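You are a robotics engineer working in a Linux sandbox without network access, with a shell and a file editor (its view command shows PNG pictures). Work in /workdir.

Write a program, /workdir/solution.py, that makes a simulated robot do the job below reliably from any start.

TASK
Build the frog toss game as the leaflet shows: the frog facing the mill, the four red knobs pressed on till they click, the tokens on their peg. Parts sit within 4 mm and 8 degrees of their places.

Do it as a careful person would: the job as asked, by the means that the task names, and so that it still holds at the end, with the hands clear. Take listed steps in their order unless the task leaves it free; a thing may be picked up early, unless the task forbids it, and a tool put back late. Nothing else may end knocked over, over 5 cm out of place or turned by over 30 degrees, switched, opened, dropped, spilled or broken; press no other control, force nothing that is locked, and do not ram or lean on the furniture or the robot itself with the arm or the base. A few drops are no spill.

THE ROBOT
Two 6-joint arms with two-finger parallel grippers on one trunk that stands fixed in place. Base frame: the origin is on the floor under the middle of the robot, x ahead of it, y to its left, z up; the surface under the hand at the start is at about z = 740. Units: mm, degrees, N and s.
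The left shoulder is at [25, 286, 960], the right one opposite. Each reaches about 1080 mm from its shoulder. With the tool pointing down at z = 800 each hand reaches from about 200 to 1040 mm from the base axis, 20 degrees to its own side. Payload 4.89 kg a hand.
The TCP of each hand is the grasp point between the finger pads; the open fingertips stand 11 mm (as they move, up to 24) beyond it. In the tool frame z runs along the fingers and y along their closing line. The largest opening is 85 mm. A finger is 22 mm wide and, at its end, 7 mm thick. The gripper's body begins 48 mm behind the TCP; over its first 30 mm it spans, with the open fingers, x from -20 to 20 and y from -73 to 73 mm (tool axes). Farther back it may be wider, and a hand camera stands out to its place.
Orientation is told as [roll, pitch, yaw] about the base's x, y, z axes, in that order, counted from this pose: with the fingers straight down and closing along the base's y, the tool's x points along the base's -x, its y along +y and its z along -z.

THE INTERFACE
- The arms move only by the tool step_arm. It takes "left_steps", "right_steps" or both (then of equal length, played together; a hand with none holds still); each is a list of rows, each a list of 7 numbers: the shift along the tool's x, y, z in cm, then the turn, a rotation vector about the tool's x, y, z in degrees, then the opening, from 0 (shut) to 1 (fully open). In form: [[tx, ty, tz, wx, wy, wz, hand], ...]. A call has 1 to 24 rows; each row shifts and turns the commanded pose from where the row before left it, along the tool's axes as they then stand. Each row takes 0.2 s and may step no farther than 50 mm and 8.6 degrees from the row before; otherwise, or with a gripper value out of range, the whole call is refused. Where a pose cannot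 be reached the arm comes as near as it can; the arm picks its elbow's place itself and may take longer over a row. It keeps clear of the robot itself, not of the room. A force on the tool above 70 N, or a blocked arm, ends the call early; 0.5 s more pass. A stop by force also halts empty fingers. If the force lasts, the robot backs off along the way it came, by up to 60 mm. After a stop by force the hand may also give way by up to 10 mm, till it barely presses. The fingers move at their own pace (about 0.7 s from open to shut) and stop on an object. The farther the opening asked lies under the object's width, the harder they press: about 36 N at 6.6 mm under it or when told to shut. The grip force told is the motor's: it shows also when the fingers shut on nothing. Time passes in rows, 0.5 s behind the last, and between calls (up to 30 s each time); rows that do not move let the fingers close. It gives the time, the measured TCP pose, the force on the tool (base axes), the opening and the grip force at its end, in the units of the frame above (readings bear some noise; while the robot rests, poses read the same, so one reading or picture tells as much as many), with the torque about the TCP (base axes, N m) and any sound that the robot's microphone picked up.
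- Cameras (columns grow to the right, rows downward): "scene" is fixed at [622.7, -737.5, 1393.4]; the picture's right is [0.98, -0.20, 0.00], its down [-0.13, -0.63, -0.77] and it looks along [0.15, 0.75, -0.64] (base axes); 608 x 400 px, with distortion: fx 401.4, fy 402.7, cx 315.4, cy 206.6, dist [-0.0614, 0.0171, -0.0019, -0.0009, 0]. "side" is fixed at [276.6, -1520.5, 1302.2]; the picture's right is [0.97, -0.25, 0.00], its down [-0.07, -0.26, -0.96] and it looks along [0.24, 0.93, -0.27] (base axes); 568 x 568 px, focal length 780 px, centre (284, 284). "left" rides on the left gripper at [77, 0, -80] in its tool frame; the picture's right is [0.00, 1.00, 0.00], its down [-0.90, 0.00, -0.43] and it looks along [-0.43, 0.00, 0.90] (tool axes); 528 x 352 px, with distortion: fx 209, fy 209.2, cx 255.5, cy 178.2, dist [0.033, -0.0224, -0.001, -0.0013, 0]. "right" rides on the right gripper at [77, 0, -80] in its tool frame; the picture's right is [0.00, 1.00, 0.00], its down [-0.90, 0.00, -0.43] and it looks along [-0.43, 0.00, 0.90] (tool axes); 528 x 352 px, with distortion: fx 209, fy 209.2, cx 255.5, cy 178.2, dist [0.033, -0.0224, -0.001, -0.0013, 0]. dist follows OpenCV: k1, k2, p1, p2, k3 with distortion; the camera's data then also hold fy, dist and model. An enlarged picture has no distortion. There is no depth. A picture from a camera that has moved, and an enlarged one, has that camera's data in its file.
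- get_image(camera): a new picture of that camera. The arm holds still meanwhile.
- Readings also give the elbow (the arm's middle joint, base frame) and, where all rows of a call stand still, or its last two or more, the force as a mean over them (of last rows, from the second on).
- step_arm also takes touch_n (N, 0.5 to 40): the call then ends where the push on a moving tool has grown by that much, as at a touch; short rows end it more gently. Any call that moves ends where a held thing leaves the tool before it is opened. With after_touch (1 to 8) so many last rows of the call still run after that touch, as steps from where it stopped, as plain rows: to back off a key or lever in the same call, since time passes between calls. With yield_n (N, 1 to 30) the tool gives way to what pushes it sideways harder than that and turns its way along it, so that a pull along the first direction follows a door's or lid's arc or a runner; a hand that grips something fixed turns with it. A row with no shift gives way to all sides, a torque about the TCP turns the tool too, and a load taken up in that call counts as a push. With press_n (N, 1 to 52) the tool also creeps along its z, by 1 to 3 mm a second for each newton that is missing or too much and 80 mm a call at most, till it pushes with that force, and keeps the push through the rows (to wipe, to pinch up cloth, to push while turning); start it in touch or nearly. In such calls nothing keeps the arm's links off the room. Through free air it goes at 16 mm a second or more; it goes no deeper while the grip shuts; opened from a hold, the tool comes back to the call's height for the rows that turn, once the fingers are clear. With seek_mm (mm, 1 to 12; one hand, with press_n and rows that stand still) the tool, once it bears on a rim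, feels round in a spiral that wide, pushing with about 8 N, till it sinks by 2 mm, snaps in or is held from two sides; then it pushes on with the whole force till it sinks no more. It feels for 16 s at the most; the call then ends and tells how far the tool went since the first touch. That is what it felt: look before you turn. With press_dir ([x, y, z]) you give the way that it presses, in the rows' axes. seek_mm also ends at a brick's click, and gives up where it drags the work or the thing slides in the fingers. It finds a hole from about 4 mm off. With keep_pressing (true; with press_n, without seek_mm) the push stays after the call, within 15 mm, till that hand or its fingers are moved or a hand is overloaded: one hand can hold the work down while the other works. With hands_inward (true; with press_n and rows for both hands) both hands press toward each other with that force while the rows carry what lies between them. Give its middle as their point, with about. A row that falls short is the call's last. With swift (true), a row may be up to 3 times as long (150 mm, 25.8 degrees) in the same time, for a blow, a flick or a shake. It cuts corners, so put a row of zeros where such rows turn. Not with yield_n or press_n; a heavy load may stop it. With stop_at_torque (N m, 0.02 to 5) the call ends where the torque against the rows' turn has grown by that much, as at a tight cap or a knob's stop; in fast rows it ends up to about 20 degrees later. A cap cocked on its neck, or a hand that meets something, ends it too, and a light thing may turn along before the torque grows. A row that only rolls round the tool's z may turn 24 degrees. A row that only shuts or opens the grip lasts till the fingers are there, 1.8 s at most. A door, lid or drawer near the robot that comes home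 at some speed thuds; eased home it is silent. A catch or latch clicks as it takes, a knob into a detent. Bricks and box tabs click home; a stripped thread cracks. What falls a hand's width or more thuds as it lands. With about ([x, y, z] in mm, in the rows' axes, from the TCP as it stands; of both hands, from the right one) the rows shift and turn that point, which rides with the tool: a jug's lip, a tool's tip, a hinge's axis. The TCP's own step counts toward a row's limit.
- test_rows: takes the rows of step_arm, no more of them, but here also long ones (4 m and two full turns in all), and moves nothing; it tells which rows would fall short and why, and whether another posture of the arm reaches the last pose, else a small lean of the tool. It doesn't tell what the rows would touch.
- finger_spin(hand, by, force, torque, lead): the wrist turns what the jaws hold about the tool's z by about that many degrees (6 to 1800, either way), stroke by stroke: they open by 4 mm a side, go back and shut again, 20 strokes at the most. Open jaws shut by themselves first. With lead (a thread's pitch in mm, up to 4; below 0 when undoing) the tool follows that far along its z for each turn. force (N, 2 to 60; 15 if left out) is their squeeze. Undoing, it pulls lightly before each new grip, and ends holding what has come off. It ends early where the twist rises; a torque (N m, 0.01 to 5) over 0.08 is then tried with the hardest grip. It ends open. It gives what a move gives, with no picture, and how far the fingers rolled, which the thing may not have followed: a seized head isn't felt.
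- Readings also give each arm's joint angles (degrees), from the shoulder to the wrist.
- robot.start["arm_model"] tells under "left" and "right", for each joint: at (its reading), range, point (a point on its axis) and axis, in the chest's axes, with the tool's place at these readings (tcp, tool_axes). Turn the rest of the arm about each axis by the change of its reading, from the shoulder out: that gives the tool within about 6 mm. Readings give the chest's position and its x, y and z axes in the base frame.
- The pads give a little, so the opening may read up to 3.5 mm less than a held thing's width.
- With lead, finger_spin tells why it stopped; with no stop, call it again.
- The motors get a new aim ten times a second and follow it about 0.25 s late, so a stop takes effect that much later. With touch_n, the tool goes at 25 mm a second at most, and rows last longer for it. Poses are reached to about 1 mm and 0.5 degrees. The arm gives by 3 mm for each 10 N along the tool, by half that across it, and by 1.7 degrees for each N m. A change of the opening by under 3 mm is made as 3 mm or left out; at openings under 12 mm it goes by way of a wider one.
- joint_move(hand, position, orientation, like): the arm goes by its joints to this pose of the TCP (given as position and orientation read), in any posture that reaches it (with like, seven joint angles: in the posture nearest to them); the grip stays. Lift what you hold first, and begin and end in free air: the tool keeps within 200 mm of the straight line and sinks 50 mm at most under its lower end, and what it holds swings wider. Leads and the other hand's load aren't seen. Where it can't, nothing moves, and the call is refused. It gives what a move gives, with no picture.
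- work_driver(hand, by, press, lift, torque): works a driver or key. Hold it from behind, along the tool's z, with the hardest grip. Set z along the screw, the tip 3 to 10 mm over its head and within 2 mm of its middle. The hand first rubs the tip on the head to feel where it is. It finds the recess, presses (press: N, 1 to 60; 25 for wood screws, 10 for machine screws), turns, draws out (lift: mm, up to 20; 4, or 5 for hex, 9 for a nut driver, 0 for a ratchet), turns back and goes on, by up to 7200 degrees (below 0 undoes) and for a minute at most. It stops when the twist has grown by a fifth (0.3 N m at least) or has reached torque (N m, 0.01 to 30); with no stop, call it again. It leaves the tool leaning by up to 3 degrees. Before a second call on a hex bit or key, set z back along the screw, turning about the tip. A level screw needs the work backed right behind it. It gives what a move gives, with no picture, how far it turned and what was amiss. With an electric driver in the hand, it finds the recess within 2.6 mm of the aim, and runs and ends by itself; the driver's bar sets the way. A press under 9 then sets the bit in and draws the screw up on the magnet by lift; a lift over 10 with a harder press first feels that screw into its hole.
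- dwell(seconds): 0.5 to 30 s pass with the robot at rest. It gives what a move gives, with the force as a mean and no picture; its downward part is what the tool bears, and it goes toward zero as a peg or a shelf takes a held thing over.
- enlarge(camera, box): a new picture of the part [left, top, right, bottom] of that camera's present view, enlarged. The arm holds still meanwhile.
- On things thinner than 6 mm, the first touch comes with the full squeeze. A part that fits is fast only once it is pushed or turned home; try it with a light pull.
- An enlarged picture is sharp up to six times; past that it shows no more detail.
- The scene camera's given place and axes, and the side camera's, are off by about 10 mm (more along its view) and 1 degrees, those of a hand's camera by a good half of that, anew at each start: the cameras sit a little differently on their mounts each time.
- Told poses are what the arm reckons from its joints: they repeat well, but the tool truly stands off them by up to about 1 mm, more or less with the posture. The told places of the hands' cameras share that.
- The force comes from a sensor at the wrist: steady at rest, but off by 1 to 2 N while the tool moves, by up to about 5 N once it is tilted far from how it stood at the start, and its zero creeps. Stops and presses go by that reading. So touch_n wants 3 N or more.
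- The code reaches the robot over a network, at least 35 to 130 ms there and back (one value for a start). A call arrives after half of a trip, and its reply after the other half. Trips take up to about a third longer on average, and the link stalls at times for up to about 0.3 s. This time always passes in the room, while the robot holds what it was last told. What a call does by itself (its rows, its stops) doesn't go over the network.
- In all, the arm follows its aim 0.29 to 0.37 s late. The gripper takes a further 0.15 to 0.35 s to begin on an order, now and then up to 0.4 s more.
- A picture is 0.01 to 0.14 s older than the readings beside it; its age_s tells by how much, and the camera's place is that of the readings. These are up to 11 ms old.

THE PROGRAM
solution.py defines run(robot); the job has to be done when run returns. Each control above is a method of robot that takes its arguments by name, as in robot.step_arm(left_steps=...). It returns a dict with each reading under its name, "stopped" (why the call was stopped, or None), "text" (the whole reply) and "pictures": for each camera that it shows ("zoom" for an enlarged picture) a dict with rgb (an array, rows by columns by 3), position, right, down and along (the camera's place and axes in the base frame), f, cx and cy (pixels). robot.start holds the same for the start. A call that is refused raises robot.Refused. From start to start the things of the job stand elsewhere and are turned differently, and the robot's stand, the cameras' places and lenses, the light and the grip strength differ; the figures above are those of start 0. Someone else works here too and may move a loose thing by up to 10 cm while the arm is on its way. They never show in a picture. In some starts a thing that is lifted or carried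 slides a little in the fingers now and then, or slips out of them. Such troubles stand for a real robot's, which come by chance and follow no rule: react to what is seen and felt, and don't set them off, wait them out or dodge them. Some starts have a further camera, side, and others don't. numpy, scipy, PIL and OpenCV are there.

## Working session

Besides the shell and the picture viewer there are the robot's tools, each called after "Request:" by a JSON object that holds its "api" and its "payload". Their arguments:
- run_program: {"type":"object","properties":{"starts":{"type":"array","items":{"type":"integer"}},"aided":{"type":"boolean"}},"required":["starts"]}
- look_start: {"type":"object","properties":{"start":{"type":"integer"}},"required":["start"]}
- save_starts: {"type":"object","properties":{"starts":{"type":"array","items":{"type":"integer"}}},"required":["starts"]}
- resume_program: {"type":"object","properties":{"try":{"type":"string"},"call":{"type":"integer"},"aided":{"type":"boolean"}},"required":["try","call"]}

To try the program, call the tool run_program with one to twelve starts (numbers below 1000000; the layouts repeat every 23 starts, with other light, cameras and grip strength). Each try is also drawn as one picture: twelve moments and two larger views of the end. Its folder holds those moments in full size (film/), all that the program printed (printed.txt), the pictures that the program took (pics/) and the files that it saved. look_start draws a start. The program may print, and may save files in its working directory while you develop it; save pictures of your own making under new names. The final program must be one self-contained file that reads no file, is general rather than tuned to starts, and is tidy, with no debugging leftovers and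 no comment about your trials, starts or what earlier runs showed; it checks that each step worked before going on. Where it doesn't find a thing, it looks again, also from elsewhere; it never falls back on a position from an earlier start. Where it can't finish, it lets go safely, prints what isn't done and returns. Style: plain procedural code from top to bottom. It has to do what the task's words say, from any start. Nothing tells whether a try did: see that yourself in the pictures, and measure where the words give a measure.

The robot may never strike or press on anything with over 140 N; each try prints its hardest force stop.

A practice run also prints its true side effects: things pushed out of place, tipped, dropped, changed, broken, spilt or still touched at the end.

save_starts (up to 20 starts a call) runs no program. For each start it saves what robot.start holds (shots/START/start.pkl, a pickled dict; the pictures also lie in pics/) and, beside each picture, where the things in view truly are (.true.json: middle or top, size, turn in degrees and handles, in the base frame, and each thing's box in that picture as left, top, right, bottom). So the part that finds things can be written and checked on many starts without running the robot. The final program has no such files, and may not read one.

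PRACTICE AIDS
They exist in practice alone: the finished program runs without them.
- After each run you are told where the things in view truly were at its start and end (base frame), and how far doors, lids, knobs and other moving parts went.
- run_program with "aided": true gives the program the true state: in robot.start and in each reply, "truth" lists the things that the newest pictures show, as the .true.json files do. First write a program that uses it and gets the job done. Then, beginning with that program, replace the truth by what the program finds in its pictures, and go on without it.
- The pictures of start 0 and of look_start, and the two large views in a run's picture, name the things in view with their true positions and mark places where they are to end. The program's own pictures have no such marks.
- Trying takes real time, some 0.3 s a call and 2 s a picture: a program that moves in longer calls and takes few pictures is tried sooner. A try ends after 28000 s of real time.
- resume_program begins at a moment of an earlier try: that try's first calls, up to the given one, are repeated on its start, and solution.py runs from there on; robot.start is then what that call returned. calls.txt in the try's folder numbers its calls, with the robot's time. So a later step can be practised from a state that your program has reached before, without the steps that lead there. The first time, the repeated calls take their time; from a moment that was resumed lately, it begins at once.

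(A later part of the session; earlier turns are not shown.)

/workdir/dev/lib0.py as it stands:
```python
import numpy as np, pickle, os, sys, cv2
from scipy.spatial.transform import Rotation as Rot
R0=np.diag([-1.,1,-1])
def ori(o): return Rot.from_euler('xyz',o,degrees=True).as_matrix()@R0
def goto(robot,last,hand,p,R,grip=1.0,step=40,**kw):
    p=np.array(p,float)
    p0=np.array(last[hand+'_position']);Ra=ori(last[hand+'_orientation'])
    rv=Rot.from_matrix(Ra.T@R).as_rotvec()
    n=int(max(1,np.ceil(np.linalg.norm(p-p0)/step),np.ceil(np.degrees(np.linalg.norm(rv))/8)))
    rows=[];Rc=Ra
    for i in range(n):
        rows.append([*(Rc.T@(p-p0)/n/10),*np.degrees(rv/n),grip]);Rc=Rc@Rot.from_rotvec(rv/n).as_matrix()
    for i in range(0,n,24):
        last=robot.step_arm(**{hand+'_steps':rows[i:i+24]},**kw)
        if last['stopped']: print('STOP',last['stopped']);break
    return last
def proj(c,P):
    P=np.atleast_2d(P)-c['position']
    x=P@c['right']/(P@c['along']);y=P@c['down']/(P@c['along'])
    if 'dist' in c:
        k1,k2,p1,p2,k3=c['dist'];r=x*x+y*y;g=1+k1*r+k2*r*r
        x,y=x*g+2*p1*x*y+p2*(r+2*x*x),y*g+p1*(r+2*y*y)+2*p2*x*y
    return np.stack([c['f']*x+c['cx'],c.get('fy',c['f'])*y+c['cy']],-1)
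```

View /workdir/m.png

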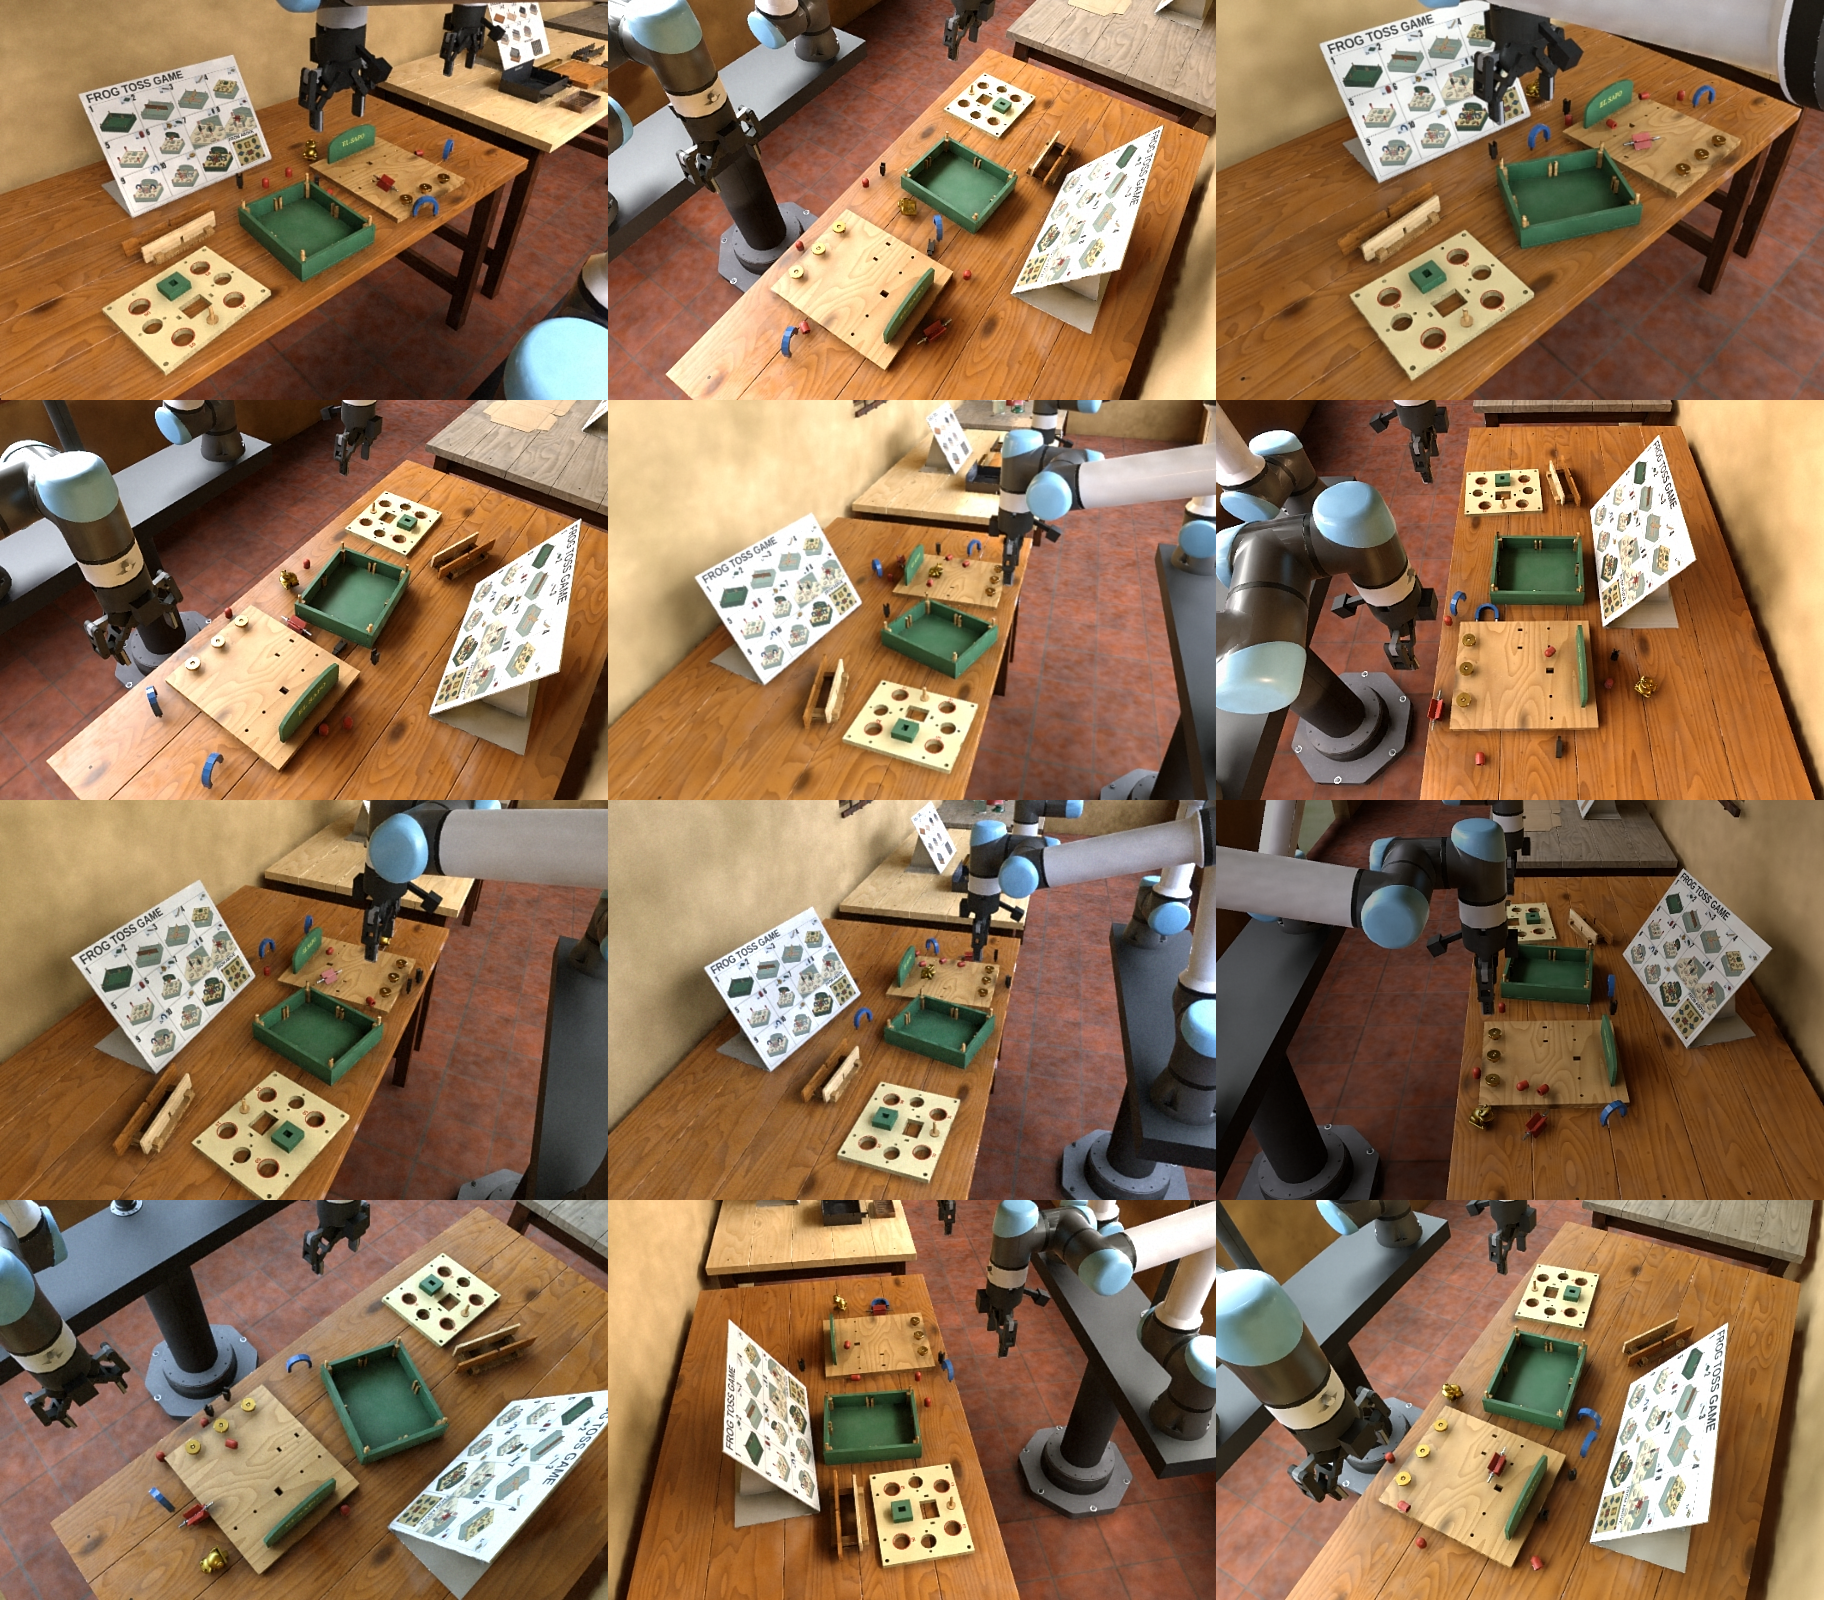

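```bash
cd /workdir; cat >> dev/lib0.py <<'E'
LOG=[]
def settle(robot,last,hand,grip=1.0):
    return robot.step_arm(**{hand+'_steps':[[0,0,0,0,0,0,grip]]*2})
def snap(robot,last,hand,P=None,zoom=6,tag=''):
    """enlarged picture centred on P"""
    R=ori(last[hand+'_orientation']);p=np.array(last[hand+'_position'])
    c0=robot.start['pictures'][hand]
    c=dict(position=p+R@[77,0,-80],right=R@[0,1,0],down=R@[-.9026,0,-.4304],along=R@[-.4304,0,.9026],f=c0['f'],cx=c0['cx'],cy=c0['cy'])
    u=proj(c,np.array(P,float))[0] if P is not None else np.array([264,176])
    w,h=528/zoom,352/zoom
    x=int(np.clip(u[0]-w/2,0,528-w));y=int(np.clip(u[1]-h/2,0,352-h))
    r=robot.enlarge(camera=hand,box=[x,y,int(x+w),int(y+h)])
    z=r['pictures']['zoom'];z.update(p=p,R=R,hand=hand,tag=tag,gap=last[hand+'_finger_gap'],q=last[hand+'_joint angles']);LOG.append(z)
    return z
def view(robot,last,hand,P,dist,yaw,tilt,grip=1.0,ahead=15):
    """camera at dist from P; the line of sight leans by tilt from the vertical, toward yaw"""
    a=np.radians
    d=np.array([np.sin(a(tilt))*np.cos(a(yaw)),np.sin(a(tilt))*np.sin(a(yaw)),-np.cos(a(tilt))])
    R=ori([0,-(tilt-ahead),yaw])
    p=np.array(P)-d*dist-R@[77,0,-80]
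    print('view',p.round(),yaw,tilt)
    last=goto(robot,last,hand,p,R,grip)
    return settle(robot,last,hand,grip)
def save(name='log.pkl'): pickle.dump(LOG,open(name,'wb'))
E
cat > solution.py <<'E'
import sys,time; sys.path.insert(0,'/workdir/dev')
from lib0 import *
def run(robot):
    last=robot.start
    for b in ([0,0,528,352],[200,0,288,352],[200,100,300,200],[200.5,100.5,288.5,188.5]):
        t=time.time()
        try:
            r=robot.enlarge(camera='left',box=b);z=r['pictures']['zoom'];print(b,r['text'],z['rgb'].shape,z['f'],z['cx'],z['cy'],time.time()-t)
        except robot.Refused as e: print(b,e)
    last=goto(robot,last,'right',np.array([450,-550,1100.]),R0)
    h='left'
    deck=np.array([674,411,752.]);cab=np.array([685,114,780.]);rack=np.array([927,335,767.])
    for yaw,tilt,dist in ((0,0,330),(90,20,300),(-90,20,300),(0,40,280),(150,10,260),(-45,30,380)):
        last=view(robot,last,h,deck,dist,yaw,tilt)
        snap(robot,last,h,deck,1,'cal')
        snap(robot,last,h,deck,2,'cal')
    for yaw,tilt,dist in ((0,0,300),(90,30,300),(0,35,300)):
        last=view(robot,last,h,deck,dist,yaw,tilt)
        for dx in (-55,55):
            for dy in (-75,0,75):
                snap(robot,last,h,deck+[dx,dy,0],6,'deck')
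    for yaw,tilt,dist in ((0,0,300),(-90,30,300),(0,35,300)):
        last=view(robot,last,h,cab,dist,yaw,tilt)
        snap(robot,last,h,cab,1.5,'cabw')
        for dx in (-90,0,90):
            for dy in (-110,0,110):
                if dx or dy: snap(robot,last,h,cab+[dx,dy,0],6,'cab')
    for yaw,tilt,dist in ((18,0,280),(18,50,280),(90,35,280)):
        last=view(robot,last,h,rack,dist,yaw,tilt)
        snap(robot,last,h,rack,2,'rackw')
        for s in (-1,0,1): snap(robot,last,h,rack+s*np.array([-25,76,0]),6,'rack')
    save()
E
```

```text
(no output)
```

Request:
{"api": "run_program", "payload": {"starts": [3]}}

```text
start 3: the program ran to its end; ended at 70 s after 104 calls; force stops 0; side effects: none; picture: runs/006_start3/film.png
truly, at the start (base frame, mm): green game cabinet middle [685.0, 114.0, 776.0], turned 86.0 degrees; long divider middle [948.0, 342.0, 767.0], turned -72.0 degrees; short divider middle [907.0, 328.0, 767.0], turned -72.0 degrees; cream game deck middle [674.0, 411.0, 763.0], turned 90.0 degrees; green back board middle [835.0, -255.0, 790.0], turned -90.0 degrees; brass frog middle [855.0, -2.0, 767.0], turned 107.0 degrees; black mill post middle [529.0, 4.0, 762.0], turned -36.0 degrees; blue bridge middle [514.0, -95.0, 768.0], turned 97.0 degrees; black mill post middle [767.0, -50.0, 762.0], turned 129.0 degrees; blue bridge middle [819.0, -82.0, 768.0], turned 65.0 degrees; red paddle mill middle [812.0, -414.0, 757.0], turned 94.0 degrees; brass token middle [573.0, -180.0, 769.0], turned -90.0 degrees; brass token middle [573.0, -255.0, 769.0], turned -90.0 degrees; brass token middle [573.0, -330.0, 769.0], turned -90.0 degrees; red corner knob middle [766.0, -257.0, 764.0], turned -152.0 degrees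; red corner knob middle [750.0, -430.0, 753.0], turned -40.0 degrees
truly, at the end (base frame, mm): green game cabinet middle [685.0, 114.0, 776.0], turned 86.0 degrees; long divider middle [948.0, 342.0, 767.0], turned -72.0 degrees; short divider middle [907.0, 328.0, 767.0], turned -72.0 degrees; cream game deck middle [674.0, 411.0, 763.0], turned 90.0 degrees; green back board middle [835.0, -255.0, 790.0], turned -90.0 degrees; brass frog middle [855.0, -2.0, 767.0], turned 107.0 degrees; black mill post middle [529.0, 4.0, 762.0], turned -36.0 degrees; blue bridge middle [514.0, -95.0, 768.0], turned 97.0 degrees; black mill post middle [767.0, -50.0, 762.0], turned 129.0 degrees; blue bridge middle [819.0, -82.0, 768.0], turned 65.0 degrees; red paddle mill middle [812.0, -414.0, 757.0], turned 94.0 degrees; brass token middle [573.0, -180.0, 769.0], turned -90.0 degrees; brass token middle [573.0, -255.0, 769.0], turned -90.0 degrees; brass token middle [573.0, -330.0, 769.0], turned -90.0 degrees; red corner knob middle [766.0, -257.0, 764.0], turned -152.0 degrees; red corner knob middle [750.0, -430.0, 753.0], turned -40.0 degrees
[0, 0, 528, 352] 0.89 times; it has an f, cx and cy of its own (354, 528, 3) 185.8 245.3 178.3 0.5129079818725586
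[200, 0, 288, 352] 1.02 times; it has an f, cx and cy of its own (354, 528, 3) 213.0 275.6 178.7 0.4092895984649658
[200, 100, 300, 200] 3.56 times; it has an f, cx and cy of its own (354, 528, 3) 743.5 283.2 276.5 0.3843960762023926
[200.5, 100.5, 288.5, 188.5] 4.04 times; it has an f, cx and cy of its own (354, 528, 3) 845.4 308.0 312.3 0.3336911201477051
view [728. 411. 985.] 0 0
view [674. 392. 961.] 90 20
view [674. 430. 961.] -90 20
view [598. 411. 927.] 0 40
view [653. 423. 922.] 150 10
view [ 607.  478. 1024.] -45 30
view [728. 411. 955.] 0 0
view [674. 356. 954.] 90 30
view [602. 411. 949.] 0 35
view [739. 114. 983.] 0 0
view [685. 169. 982.] -90 30
view [613. 114. 977.] 0 35
view [978. 352. 950.] 18 0
view [827. 302. 926.] 18 50
view [927. 274. 948.] 90 35
```

```bash
cd /workdir; cat > dev/sheet.py <<'E'
import pickle,sys,cv2,numpy as np
def sheet(ims,cols=3,out='/workdir/m.png',scale=1,labels=None):
    ims=[cv2.resize(np.ascontiguousarray(i[...,::-1]),None,fx=scale,fy=scale,interpolation=cv2.INTER_AREA if scale<1 else cv2.INTER_CUBIC) for i in ims]
    H=max(i.shape[0] for i in ims);W=max(i.shape[1] for i in ims)
    ims=[np.pad(i,((0,H-i.shape[0]),(0,W-i.shape[1]),(0,0))) for i in ims]
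    if labels is not None:
        for i,l in zip(ims,labels): cv2.putText(i,str(l),(3,16),0,.55,(0,0,0),3);cv2.putText(i,str(l),(3,16),0,.55,(255,255,255),1)
    while len(ims)%cols: ims.append(ims[0]*0)
    cv2.imwrite(out,np.vstack([np.hstack(ims[i:i+cols]) for i in range(0,len(ims),cols)]))
if __name__=='__main__':
    L=pickle.load(open(sys.argv[1],'rb'));idx=eval(sys.argv[2]);idx=list(idx)
    sheet([L[i]['rgb'] for i in idx],int(sys.argv[3]) if len(sys.argv)>3 else 3,labels=idx,scale=float(sys.argv[4]) if len(sys.argv)>4 else 1)
E
python3 dev/sheet.py runs/006_start3/log.pkl "[0,1,7,12,13,14,15,16,17,30,31,32]"
```

```text
(no output)
```

View /workdir/m.png

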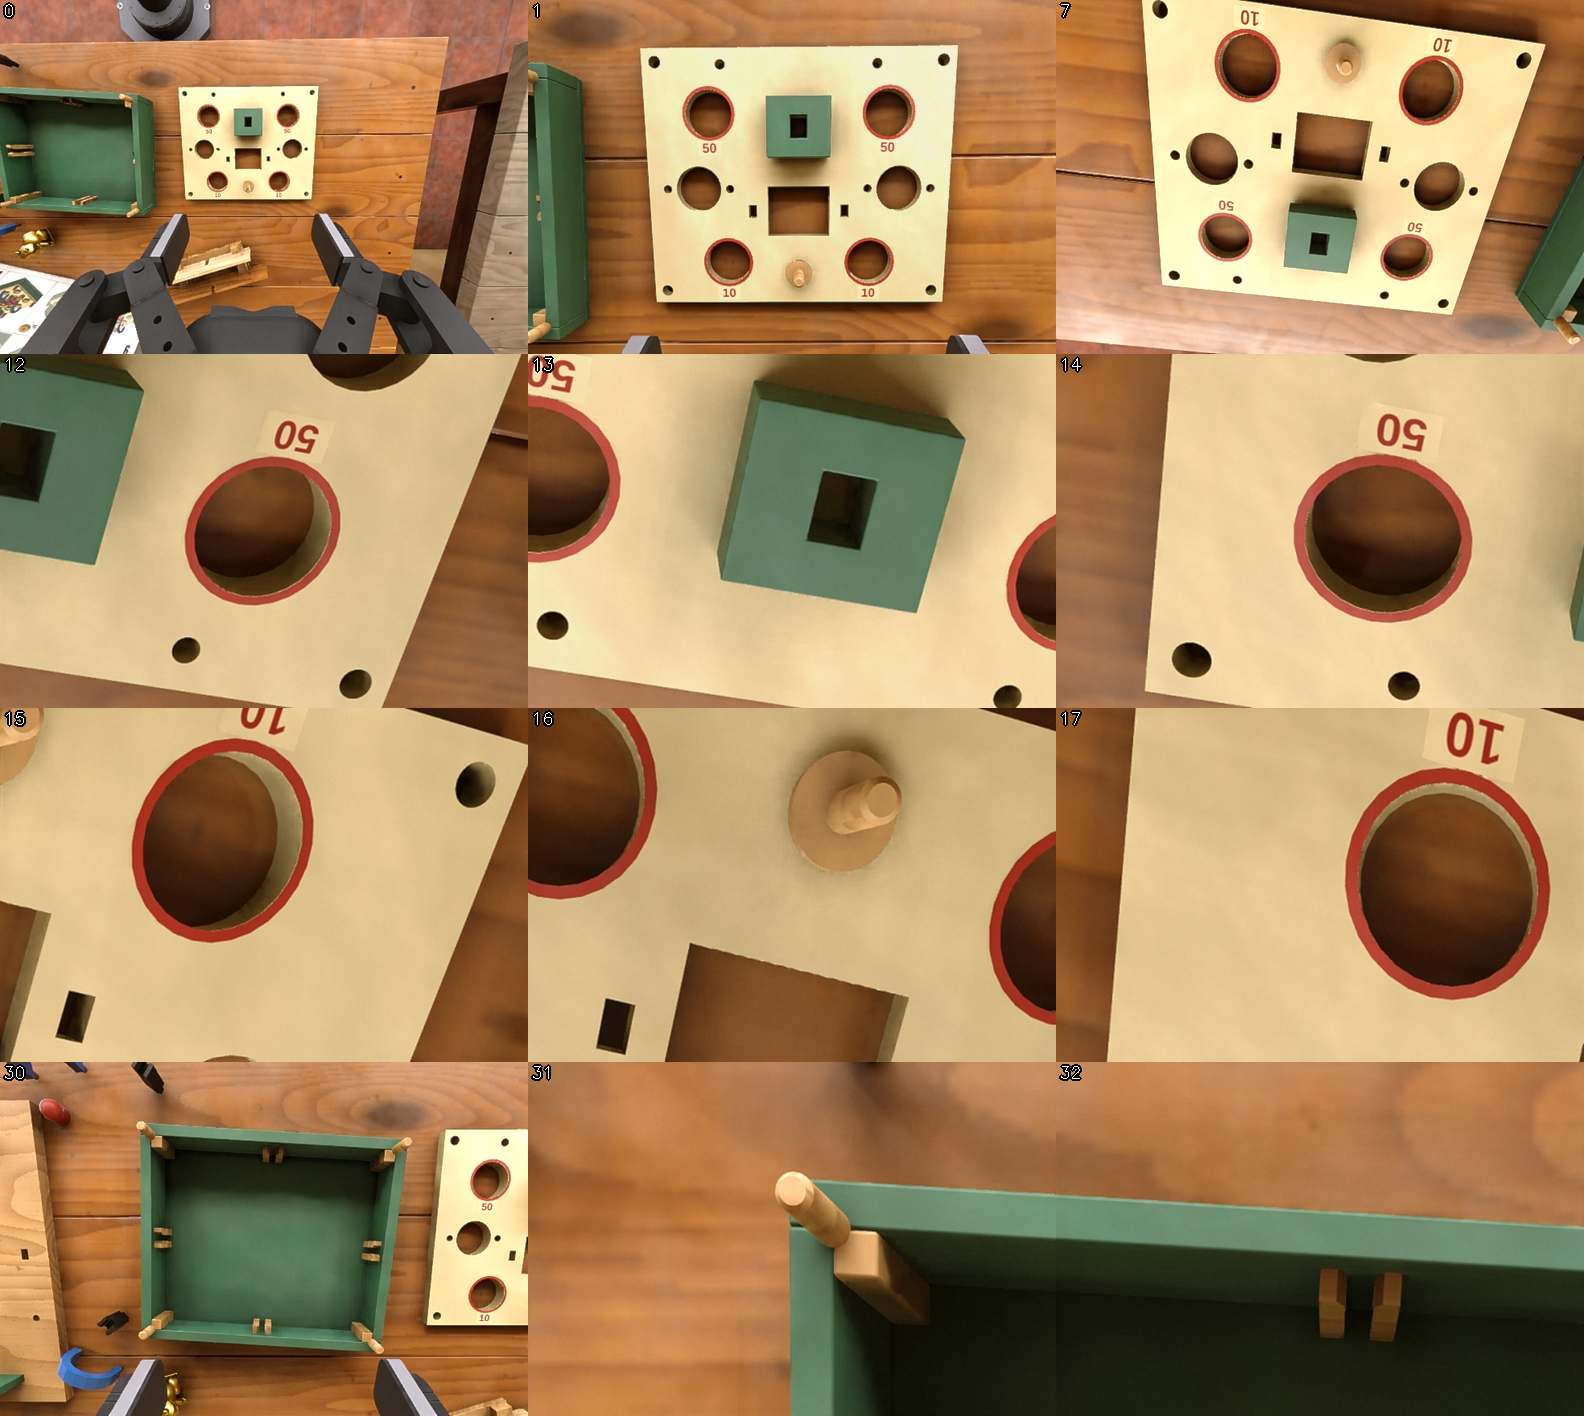

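```bash
cd /workdir; python3 - <<'E'
import pickle,numpy as np
from scipy.spatial.transform import Rotation as Rot
L=pickle.load(open('runs/006_start3/log.pkl','rb'))
pp=None
for i,z in enumerate(L):
    if pp is not None and np.allclose(pp,z['p']): continue
    pp=z['p']
    Rc=np.array([z['right'],z['down'],z['along']]).T
    print(i,z['tag'],z['p'],Rot.from_matrix(z['R']@np.diag([-1.,1,-1])).as_euler('xyz',degrees=True).round(1),z['q'],(z['R'].T@(z['position']-z['p'])).round(2),(z['R'].T@z['along']).round(4))
E
```

```text
0 cal [727.8 411.4 984.6] [-0.2 14.9 -0.2] [-9.9, 33.6, 0.0, 66.7, 85.6, 92.4, -9.8] [ 76.48  -0.56 -78.99] [-4.303e-01 -3.000e-04  9.027e-01]
2 cal [674.3 391.3 961.1] [ 0.  -5.2 90.2] [-7.8, 19.7, 0.0, 94.2, 114.7, 95.2, 82.3] [ 77.28  -0.41 -78.73] [-4.298e-01 -8.000e-04  9.029e-01]
4 cal [673.5 414.3 960.2] [   0.2   -5.1 -172.8] [-12.0, 21.6, 0.0, 90.0, 106.6, 90.2, 175.2] [ 77.54   0.24 -79.11] [-0.4296  0.0014  0.9031]
6 cal [673.4 415.1 960.3] [   0.2   -5.1 -172.8] [-12.1, 21.5, 0.0, 90.1, 106.6, 90.2, 175.1] [ 77.12   0.39 -79.07] [-0.4298  0.0016  0.9029]
8 cal [652.5 422.8 922.6] [  0.4   5.  150.2] [-14.9, 17.4, 0.0, 104.6, 125.3, 86.2, 135.4] [ 77.72  -0.21 -78.83] [-4.291e-01  4.000e-04  9.033e-01]
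10 cal [640.3 438.3 948.5] [   6.9    1.5 -166.6] [-18.1, 14.6, 0.0, 103.4, 118.9, 83.0, 175.2] [ 77.48   0.58 -78.6 ] [-4.311e-01  2.000e-04  9.024e-01]
12 deck [639.9 439.1 948.7] [   6.9    1.5 -166.6] [-18.3, 14.6, 0.0, 103.4, 118.9, 83.0, 175.1] [ 77.33   0.32 -78.43] [-4.309e-01 -1.000e-04  9.025e-01]
18 deck [674.3 356.5 954.6] [  0.1 -14.7  90.3] [-0.9, 21.8, 0.0, 93.2, 115.1, 104.7, 89.5] [ 77.55  -0.56 -79.17] [-4.291e-01  4.000e-04  9.032e-01]
24 deck [601.7 410.9 949.1] [  0.3 -20.   -0.2] [-15.7, 4.7, 0.0, 123.0, 147.2, 85.0, -15.0] [ 76.58  -0.43 -78.75] [-4.307e-01  3.000e-04  9.025e-01]
30 cabw [739.  113.9 983.6] [-0.2 15.   0.1] [12.8, 45.4, 0.0, 47.0, 77.7, 86.5, 12.4] [ 76.02  -0.48 -78.91] [-4.298e-01  2.000e-04  9.028e-01]
39 cabw [685.4 169.  982.5] [  0.1 -15.  -89.9] [4.9, 23.7, 0.0, 86.5, 111.6, 75.0, -84.8] [ 76.71   0.5  -78.84] [-4.315e-01 -3.000e-04  9.020e-01]
48 cabw [612.3 114.6 977.4] [  0.  -20.2  -0.1] [19.2, 15.1, 0.0, 105.3, 139.6, 96.5, 18.1] [ 76.79  -0.27 -78.87] [-4.308e-01  2.000e-04  9.025e-01]
57 rackw [908.1 306.9 952.9] [-0.6  8.5 14.5] [-2.1, 71.7, 0.0, 1.6, 65.0, 87.6, 12.3] [ 76.5   -0.51 -79.16] [-4.301e-01 -8.000e-04  9.027e-01]
61 rackw [827.  302.4 925.3] [ -0.2 -35.2  18.2] [2.4, 35.4, 0.0, 92.1, 160.9, 101.5, 17.1] [ 77.15  -0.47 -79.02] [-4.298e-01  5.000e-04  9.029e-01]
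65 rackw [926.1 273.8 947.5] [  0.1 -19.9  89.9] [6.2, 72.2, 0.0, 4.7, 74.5, 109.7, 96.5] [ 77.47  -0.54 -79.2 ] [-4.289e-01  6.000e-04  9.033e-01]
```

```bash
cd /workdir; cat > dev/kin.py <<'E'
import numpy as np
from scipy.spatial.transform import Rotation as Rot
R0=np.diag([-1.,1,-1])
SIDE={'left':1.,'right':-1.}
def ik(hand,p,R):
    """vectorised; p (...,3), R (...,3,3) -> q (...,6) in degrees, reach (...)"""
    s=SIDE[hand];M=np.array([1,s,1.])
    z=R[...,:,2]*M;x=R[...,:,0]*M
    w=p*M-242.1*z-[60,420,960]
    r=np.hypot(w[...,0],w[...,1])
    a=np.arctan2(w[...,1],w[...,0])+np.arcsin(np.clip(134/r,-1,1))
    u=np.stack([np.cos(a),np.sin(a),0*a],-1);n=np.stack([-np.sin(a),np.cos(a),0*a],-1)
    zu,zn,zz=(z*u).sum(-1),(z*n).sum(-1),z[...,2]
    lean=np.arctan2(zu,-zz)
    e=u*np.cos(lean)[...,None]+np.array([0,0,1.])*np.sin(lean)[...,None]
    wu=(w*u).sum(-1)-100*np.cos(lean);wz=w[...,2]-100*np.sin(lean)
    d=np.hypot(wu,wz)
    q3=np.arccos(np.clip((d*d-425**2-392.1**2)/(2*425*392.1),-1,1))
    q2=np.arctan2(wu,wz)-np.arctan2(392.1*np.sin(q3),425+392.1*np.cos(q3))
    q4=q2+q3+lean
    q5=np.pi/2+np.arcsin(np.clip(zn,-1,1))
    f=np.cross(e,z)
    q6=np.arctan2(-(x*f).sum(-1),-(x*e).sum(-1))
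    return np.degrees(np.stack([-a,q2,q3,q4,q5,q6],-1)),d
if __name__=='__main__':
    import pickle
    L=pickle.load(open('/workdir/runs/006_start3/log.pkl','rb'))
    for z in L[0:12:2]+[L[18],L[24],L[39],L[61],L[65]]:
        print(ik('left',z['p'],z['R'])[0].round(1),np.delete(z['q'],2))
    print(ik('right',np.array([540.8,-331,991.2]),R0),[-5.4,1.2,111.6,112.8,90,-5.4])
E
python3 dev/kin.py
```

```text
[-10.   33.6  66.7  85.6  92.4  -9.8] [-9.9 33.6 66.7 85.6 92.4 -9.8]
[ -7.8  19.7  94.2 114.6  95.2  82.3] [ -7.8  19.7  94.2 114.7  95.2  82.3]
[-12.   21.6  90.1 106.6  90.2 175.2] [-12.   21.6  90.  106.6  90.2 175.2]
[-12.1  21.6  90.1 106.6  90.2 175.2] [-12.1  21.5  90.1 106.6  90.2 175.1]
[-14.9  17.4 104.6 125.2  86.2 135.4] [-14.9  17.4 104.6 125.3  86.2 135.4]
[-18.2  14.6 103.4 118.9  83.  175.2] [-18.1  14.6 103.4 118.9  83.  175.2]
[ -0.8  21.8  93.2 115.1 104.7  89.5] [ -0.9  21.8  93.2 115.1 104.7  89.5]
[-15.7   4.7 123.1 147.1  84.9 -15. ] [-15.7   4.7 123.  147.2  85.  -15. ]
[  4.9  23.7  86.5 111.6  75.1 -84.8] [  4.9  23.7  86.5 111.6  75.  -84.8]
[  2.4  35.3  92.2 161.  101.5  17. ] [  2.4  35.4  92.1 160.9 101.5  17.1]
[  6.2  71.6   5.9  75.2 109.8  96.5] [  6.2  72.2   4.7  74.5 109.7  96.5]
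(array([ -5.41799617,   1.16570863, 111.58154593, 112.74725456,
        90.        ,  -5.41799617]), np.float64(460.1921690980381)) [-5.4, 1.2, 111.6, 112.8, 90, -5.4]
```

```bash
cd /workdir; cat > dev/lib0.py <<'E'
import numpy as np, pickle, os, sys, cv2
from scipy.spatial.transform import Rotation as Rot, Slerp
from kin import *
def ori(o): return Rot.from_euler('xyz',o,degrees=True).as_matrix()@R0
def eul(R): return Rot.from_matrix(R@R0).as_euler('xyz',degrees=True)
def goto(robot,last,hand,p,R,grip=1.0,step=40,**kw):
    p=np.array(p,float)
    p0=np.array(last[hand+'_position']);Ra=ori(last[hand+'_orientation'])
    q0=last[hand+'_joint angles'][6];q1,d=ik(hand,p,R)
    if d>816 or abs(q1[5])>174: print('unreachable',q1,d); return last
    sp=(q1[5]-q0)*SIDE[hand]
    # split: spin about the tool's z, and the rest
    S=lambda a: Rot.from_rotvec([0,0,-a],degrees=True).as_matrix()
    rv=Rot.from_matrix(R@S(sp).T@Ra.T).as_rotvec()
    n=int(max(1,np.ceil(np.linalg.norm(p-p0)/step),np.ceil((abs(sp)+np.degrees(np.linalg.norm(rv)))/8)))
    rows=[];Rc=Ra
    for i in range(1,n+1):
        Rn=Rot.from_rotvec(rv*i/n).as_matrix()@Ra@S(sp*i/n)
        rows.append([*(Rc.T@(p-p0)/n/10),*Rot.from_matrix(Rc.T@Rn).as_rotvec(degrees=True),grip]);Rc=Rn
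    for i in range(0,n,24):
        last=robot.step_arm(**{hand+'_steps':rows[i:i+24]},**kw)
        if last['stopped']: print('STOP',last['stopped']);break
    return last
def proj(c,P):
    P=np.atleast_2d(P)-c['position']
    x=P@c['right']/(P@c['along']);y=P@c['down']/(P@c['along'])
    if 'dist' in c:
        k1,k2,p1,p2,k3=c['dist'];r=x*x+y*y;g=1+k1*r+k2*r*r
        x,y=x*g+2*p1*x*y+p2*(r+2*x*x),y*g+p1*(r+2*y*y)+2*p2*x*y
    return np.stack([c['f']*x+c['cx'],c.get('fy',c['f'])*y+c['cy']],-1)
LOG=[]
def settle(robot,last,hand,grip=1.0):
    return robot.step_arm(**{hand+'_steps':[[0,0,0,0,0,0,grip]]*4})
def snap(robot,last,hand,P=None,zoom=6,tag=''):
    R=ori(last[hand+'_orientation']);p=np.array(last[hand+'_position'])
    c0=robot.start['pictures'][hand]
    c=dict(position=p+R@[77,0,-80],right=R@[0,1,0],down=R@[-.9026,0,-.4304],along=R@[-.4304,0,.9026],f=c0['f'],cx=c0['cx'],cy=c0['cy'])
    u=proj(c,np.array(P,float))[0] if P is not None else np.array([264,176])
    w,h=528/zoom,352/zoom
    x=int(np.clip(u[0]-w/2,0,528-w));y=int(np.clip(u[1]-h/2,0,352-h))
    r=robot.enlarge(camera=hand,box=[x,y,int(x+w),int(y+h)])
    z=r['pictures']['zoom'];z.update(p=p,R=R,hand=hand,tag=tag,gap=last[hand+'_finger_gap'],q=last[hand+'_joint angles'],last={k:v for k,v in last.items() if k!='pictures'},box=[x,y,int(x+w),int(y+h)]);LOG.append(z)
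    return z
def view(robot,last,hand,P,dist,yaw,tilt,grip=1.0,ahead=10):
    a=np.radians
    d=np.array([np.sin(a(tilt))*np.cos(a(yaw)),np.sin(a(tilt))*np.sin(a(yaw)),-np.cos(a(tilt))])
    R=ori([0,-(tilt-ahead),yaw])
    p=np.array(P)-d*dist-R@[77,0,-80]
    print('view',len(LOG),p.round(),yaw,tilt)
    last=goto(robot,last,hand,p,R,grip)
    return settle(robot,last,hand,grip)
def save(name='log.pkl'): pickle.dump(LOG,open(name,'wb'))
E
cat > solution.py <<'E'
import sys,time; sys.path.insert(0,'/workdir/dev')
from lib0 import *
def run(robot):
    last=robot.start
    h='right'
    def pr(t): print(t,last['time_s'],last[h+'_position'],last[h+'_orientation'],last[h+'_wrist_force'],last[h+'_finger_gap'],last[h+'_finger_force'])
    pr('start')
    last=robot.step_arm(right_steps=[[-2,-2,1,0,0,0,1]]*3);pr('moved 60,-60,-30')
    for i in range(3): last=robot.dwell(seconds=.5);pr('dwell')
    for i in range(3): last=robot.step_arm(right_steps=[[0,0,0,0,0,0,1]]);pr('zero')
    for i in range(5): last=robot.step_arm(right_steps=[[-.03,.03,-.03,0,0,0.1,1]]);pr('.3')
    for i in range(5): last=robot.step_arm(right_steps=[[.03,-.03,.03,0,0,-0.1,1]]);pr('-.3')
    last=robot.step_arm(right_steps=[[2,2,-1,0,0,0,1]]*3);pr('back')
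    last=robot.step_arm(right_steps=[[-2,-2,1,0,0,0,1]]*3);pr('moved')
    last=robot.step_arm(right_steps=[[2,2,-1,0,0,0,1]]*3);pr('back')
    last=robot.dwell(seconds=1);pr('dwell')
    last=goto(robot,last,'left',[560,330,1000],R0)
    for g in (1,.6,.3,0):
        last=robot.step_arm(right_steps=[[0,0,0,0,0,0,g]]);pr('grip %s'%g)
        last=settle(robot,last,h,g);pr('')
        R=ori(last[h+'_orientation']);p=np.array(last[h+'_position'])
        for s in ((-1,1) if g>.4 else (0,)):
            snap(robot,last,h,p+R@[0,s*g*44,0],3,'finger')
    last=robot.step_arm(right_steps=[[0,0,0,0,0,0,1]])
    T={t['name']:np.array(t['centre']) for t in robot.start['truth']}
    print(T)
    for name,P,views in (('frog',[838,-387,760],((0,0),(0,45),(80,45),(-80,45),(150,40))),('mill',[743,-361,762],((0,0),(0,45),(80,40),(-100,45))),('knob',[672,-214,765],((0,0),(-71,55),(109,55),(19,40))),('bridge',[672,-395,768],((7,10),(97,60),(-83,45),(7,60))),('post',[574,-202,762],((0,5),(41,60),(131,60),(-49,45))),('token',[623,-205,769],((0,0),(0,60),(90,60))),('board',[885,-205,790],((0,40),(0,65),(90,35)))):
        for yaw,tilt in views:
            last=view(robot,last,h,P,230 if name!='board' else 290,yaw,tilt)
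            snap(robot,last,h,P,6 if name not in('mill','board','bridge') else 4 if name!='board' else 2.5,name)
            snap(robot,last,h,P,1.5,'cal')
    save()
E
```

```text
(no output)
```

Request:
{"api": "run_program", "payload": {"starts": [21], "aided": true}}

```text
start 21: the program ran to its end; ended at 211 s after 151 calls; force stops 0; side effects: none; picture: runs/007_start21/film.png
truly, at the start (base frame, mm): green game cabinet middle [811.0, 101.0, 776.0], turned 159.0 degrees; long divider middle [911.0, 390.0, 767.0], turned -110.0 degrees; short divider middle [870.0, 405.0, 767.0], turned -110.0 degrees; cream game deck middle [704.0, 440.0, 763.0], turned 90.0 degrees; green back board middle [885.0, -205.0, 790.0], turned -90.0 degrees; brass frog middle [838.0, -387.0, 760.0], turned -10.0 degrees; black mill post middle [574.0, -202.0, 762.0], turned 131.0 degrees; blue bridge middle [617.0, 25.0, 768.0], turned 63.0 degrees; black mill post middle [568.0, -148.0, 762.0], turned 36.0 degrees; blue bridge middle [672.0, -395.0, 768.0], turned 7.0 degrees; red paddle mill middle [743.0, -361.0, 762.0], turned 77.0 degrees; brass token middle [623.0, -130.0, 769.0], turned -90.0 degrees; brass token middle [623.0, -205.0, 769.0], turned -90.0 degrees; brass token middle [623.0, -280.0, 769.0], turned -90.0 degrees; red corner knob middle [935.0, -131.0, 753.0], turned 129.0 degrees; red corner knob middle [672.0, -214.0, 765.0], turned -71.0 degrees
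truly, at the end (base frame, mm): green game cabinet middle [811.0, 101.0, 776.0], turned 159.0 degrees; long divider middle [911.0, 390.0, 767.0], turned -110.0 degrees; short divider middle [870.0, 405.0, 767.0], turned -110.0 degrees; cream game deck middle [704.0, 440.0, 763.0], turned 90.0 degrees; green back board middle [885.0, -205.0, 790.0], turned -90.0 degrees; brass frog middle [838.0, -387.0, 760.0], turned -10.0 degrees; black mill post middle [574.0, -202.0, 762.0], turned 131.0 degrees; blue bridge middle [617.0, 25.0, 768.0], turned 63.0 degrees; black mill post middle [568.0, -148.0, 762.0], turned 36.0 degrees; blue bridge middle [672.0, -395.0, 768.0], turned 7.0 degrees; red paddle mill middle [743.0, -361.0, 762.0], turned 77.0 degrees; brass token middle [623.0, -130.0, 769.0], turned -90.0 degrees; brass token middle [623.0, -205.0, 769.0], turned -90.0 degrees; brass token middle [623.0, -280.0, 769.0], turned -90.0 degrees; red corner knob middle [935.0, -131.0, 753.0], turned 129.0 degrees; red corner knob middle [672.0, -214.0, 765.0], turned -71.0 degrees
] [0.1, 0.0, -0.3] 85.2 0.0
back 17.1 [589.1, -370.3, 1036.8] [-0.3, -0.1, 0.0] [0.4, -0.3, -0.2] 85.2 0.1
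moved 18.4 [649.5, -430.5, 1008.0] [-0.1, 0.0, 0.1] [0.0, -0.2, 0.1] 85.2 0.1
back 19.7 [588.7, -370.6, 1037.2] [-0.3, -0.2, 0.0] [0.2, 0.0, -0.4] 85.2 0.1
dwell 21.2 [588.9, -370.6, 1037.2] [-0.2, 0.0, 0.0] [-0.2, -0.1, -0.1] 85.2 0.1
grip 1 24.0 [589.0, -370.6, 1037.1] [-0.2, 0.0, 0.0] [0.3, -0.3, -0.3] 85.2 0.0
 25.5 [589.0, -370.6, 1037.1] [-0.2, 0.0, 0.0] [0.4, -0.1, -0.3] 85.2 0.0
grip 0.6 26.9 [589.0, -370.5, 1037.2] [-0.2, 0.0, 0.0] [0.3, -0.1, -0.2] 51.2 0.1
 28.4 [589.0, -370.6, 1037.2] [-0.2, 0.0, 0.0] [0.2, -0.2, -0.3] 51.2 0.0
grip 0.3 30.1 [589.0, -370.5, 1037.2] [-0.2, 0.0, 0.0] [0.3, 0.1, -0.2] 25.2 0.1
 31.6 [589.0, -370.6, 1037.2] [-0.2, 0.0, 0.0] [0.6, 0.0, -0.1] 25.2 0.0
grip 0 32.9 [589.0, -370.6, 1037.1] [-0.2, 0.0, 0.0] [0.4, -0.3, -0.2] 0.0 18.5
 34.4 [589.0, -370.5, 1037.2] [-0.2, 0.0, 0.0] [0.2, -0.2, -0.3] 0.0 18.7
{'green game cabinet': array([811., 101., 776.]), 'long divider': array([911., 390., 767.]), 'short divider': array([870., 405., 767.]), 'cream game deck': array([704., 440., 763.]), 'green back board': array([ 885., -205.,  790.]), 'brass frog': array([ 838., -387.,  760.]), 'black mill post': array([ 568., -148.,  762.]), 'blue bridge': array([ 672., -395.,  768.]), 'red paddle mill': array([ 743., -361.,  762.]), 'brass token': array([ 623., -280.,  769.]), 'red corner knob': array([ 672., -214.,  765.])}
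view 6 [ 900. -387.  898.] 0 0
view 8 [ 784. -387.  901.] 0 45
view 10 [ 829. -440.  901.] 80 45
view 12 [ 829. -334.  901.] -80 45
view 14 [ 874. -408.  905.] 150 40
unreachable [ -11.37551322   76.1263736     0.           47.4426167    80.81155149
 -163.72948974] 846.8988776999724
view 16 [ 805. -361.  900.] 0 0
view 18 [ 689. -361.  903.] 0 45
view 20 [ 736. -402.  907.] 80 40
view 22 [ 752. -308.  903.] -100 45
view 24 [ 734. -214.  903.] 0 0
view 26 [ 647. -141.  895.] -71 55
view 28 [ 697. -287.  895.] 109 55
view 30 [ 633. -227.  910.] 19 40
view 32 [ 709. -390.  915.] 7 10
view 34 [ 683. -483.  891.] 97 60
view 36 [ 665. -342.  909.] -83 45
view 38 [ 584. -406.  891.] 7 60
view 40 [ 624. -202.  905.] 0 5
view 42 [ 507. -260.  885.] 41 60
view 44 [ 632. -269.  885.] 131 60
view 46 [ 539. -161.  903.] -49 45
view 48 [ 685. -205.  907.] 0 0
view 50 [ 535. -205.  892.] 0 60
view 52 [ 623. -293.  892.] 90 60
view 54 [ 805. -205.  981.] 0 40
view 56 [ 732. -205.  930.] 0 65
view 58 [ 885. -268.  988.] 90 35
```

```bash
cd /workdir; head -21 runs/007_start21/printed.txt; python3 dev/sheet.py runs/007_start21/log.pkl "[0,4,5,6,8,10,12,16,18,20,22,24,26,28,30]"
```

```text
start 0.0 [589.4, -370.3, 1037.3] [-0.2, 0.0, 0.0] [0.0, 0.0, 0.0] 85.2 0.1
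moved 60,-60,-30 1.3 [649.3, -430.3, 1008.0] [-0.1, 0.0, 0.1] [0.0, 0.2, 0.0] 85.2 0.0
dwell 2.3 [649.2, -430.4, 1007.8] [-0.2, 0.0, 0.0] [0.1, -0.2, 0.0] 85.2 0.0
dwell 3.4 [649.2, -430.3, 1007.8] [-0.2, 0.0, 0.0] [0.2, -0.2, 0.0] 85.2 0.1
dwell 4.5 [649.2, -430.3, 1007.9] [-0.2, 0.0, 0.0] [0.1, -0.1, 0.0] 85.2 0.0
zero 5.4 [649.2, -430.3, 1007.8] [-0.2, 0.0, 0.0] [0.1, 0.0, 0.1] 85.2 0.1
zero 6.2 [649.2, -430.3, 1007.9] [-0.2, 0.0, 0.0] [0.3, 0.1, -0.1] 85.2 0.1
zero 7.1 [649.2, -430.3, 1007.8] [-0.2, 0.0, 0.0] [0.2, -0.2, -0.1] 85.2 0.0
.3 8.0 [650.0, -429.7, 1007.6] [-0.2, 0.0, 0.0] [0.1, 0.1, 0.1] 85.2 0.1
.3 8.9 [650.0, -429.7, 1007.5] [-0.2, 0.0, 0.0] [0.1, -0.2, -0.3] 85.2 0.0
.3 9.7 [650.0, -429.7, 1008.7] [-0.2, 0.0, 0.0] [0.3, -0.2, 0.0] 85.2 0.1
.3 10.6 [650.6, -428.8, 1008.7] [-0.2, 0.0, -0.4] [0.1, -0.1, -0.3] 85.2 0.1
.3 11.5 [650.6, -428.8, 1008.7] [-0.2, 0.0, -0.5] [0.0, 0.0, -0.3] 85.2 0.1
-.3 12.3 [650.6, -428.8, 1008.7] [-0.2, 0.0, -0.5] [-0.1, 0.0, -0.5] 85.2 0.0
-.3 13.2 [650.6, -428.8, 1008.7] [-0.2, 0.0, -0.5] [0.1, 0.0, -0.3] 85.2 0.1
-.3 14.1 [649.8, -429.6, 1009.0] [-0.2, -0.1, -0.5] [0.1, 0.0, -0.4] 85.2 0.0
-.3 15.0 [649.9, -429.7, 1007.7] [-0.2, 0.0, 0.0] [-0.1, 0.2, 0.0] 85.2 0.0
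-.3 15.9 [649.3, -430.4, 1007.6] [-0.2, -0.1, 0.0] [0.1, 0.0, -0.3] 85.2 0.0
back 17.1 [589.1, -370.3, 1036.8] [-0.3, -0.1, 0.0] [0.4, -0.3, -0.2] 85.2 0.1
moved 18.4 [649.5, -430.5, 1008.0] [-0.1, 0.0, 0.1] [0.0, -0.2, 0.1] 85.2 0.1
back 19.7 [588.7, -370.6, 1037.2] [-0.3, -0.2, 0.0] [0.2, 0.0, -0.4] 85.2 0.1
```

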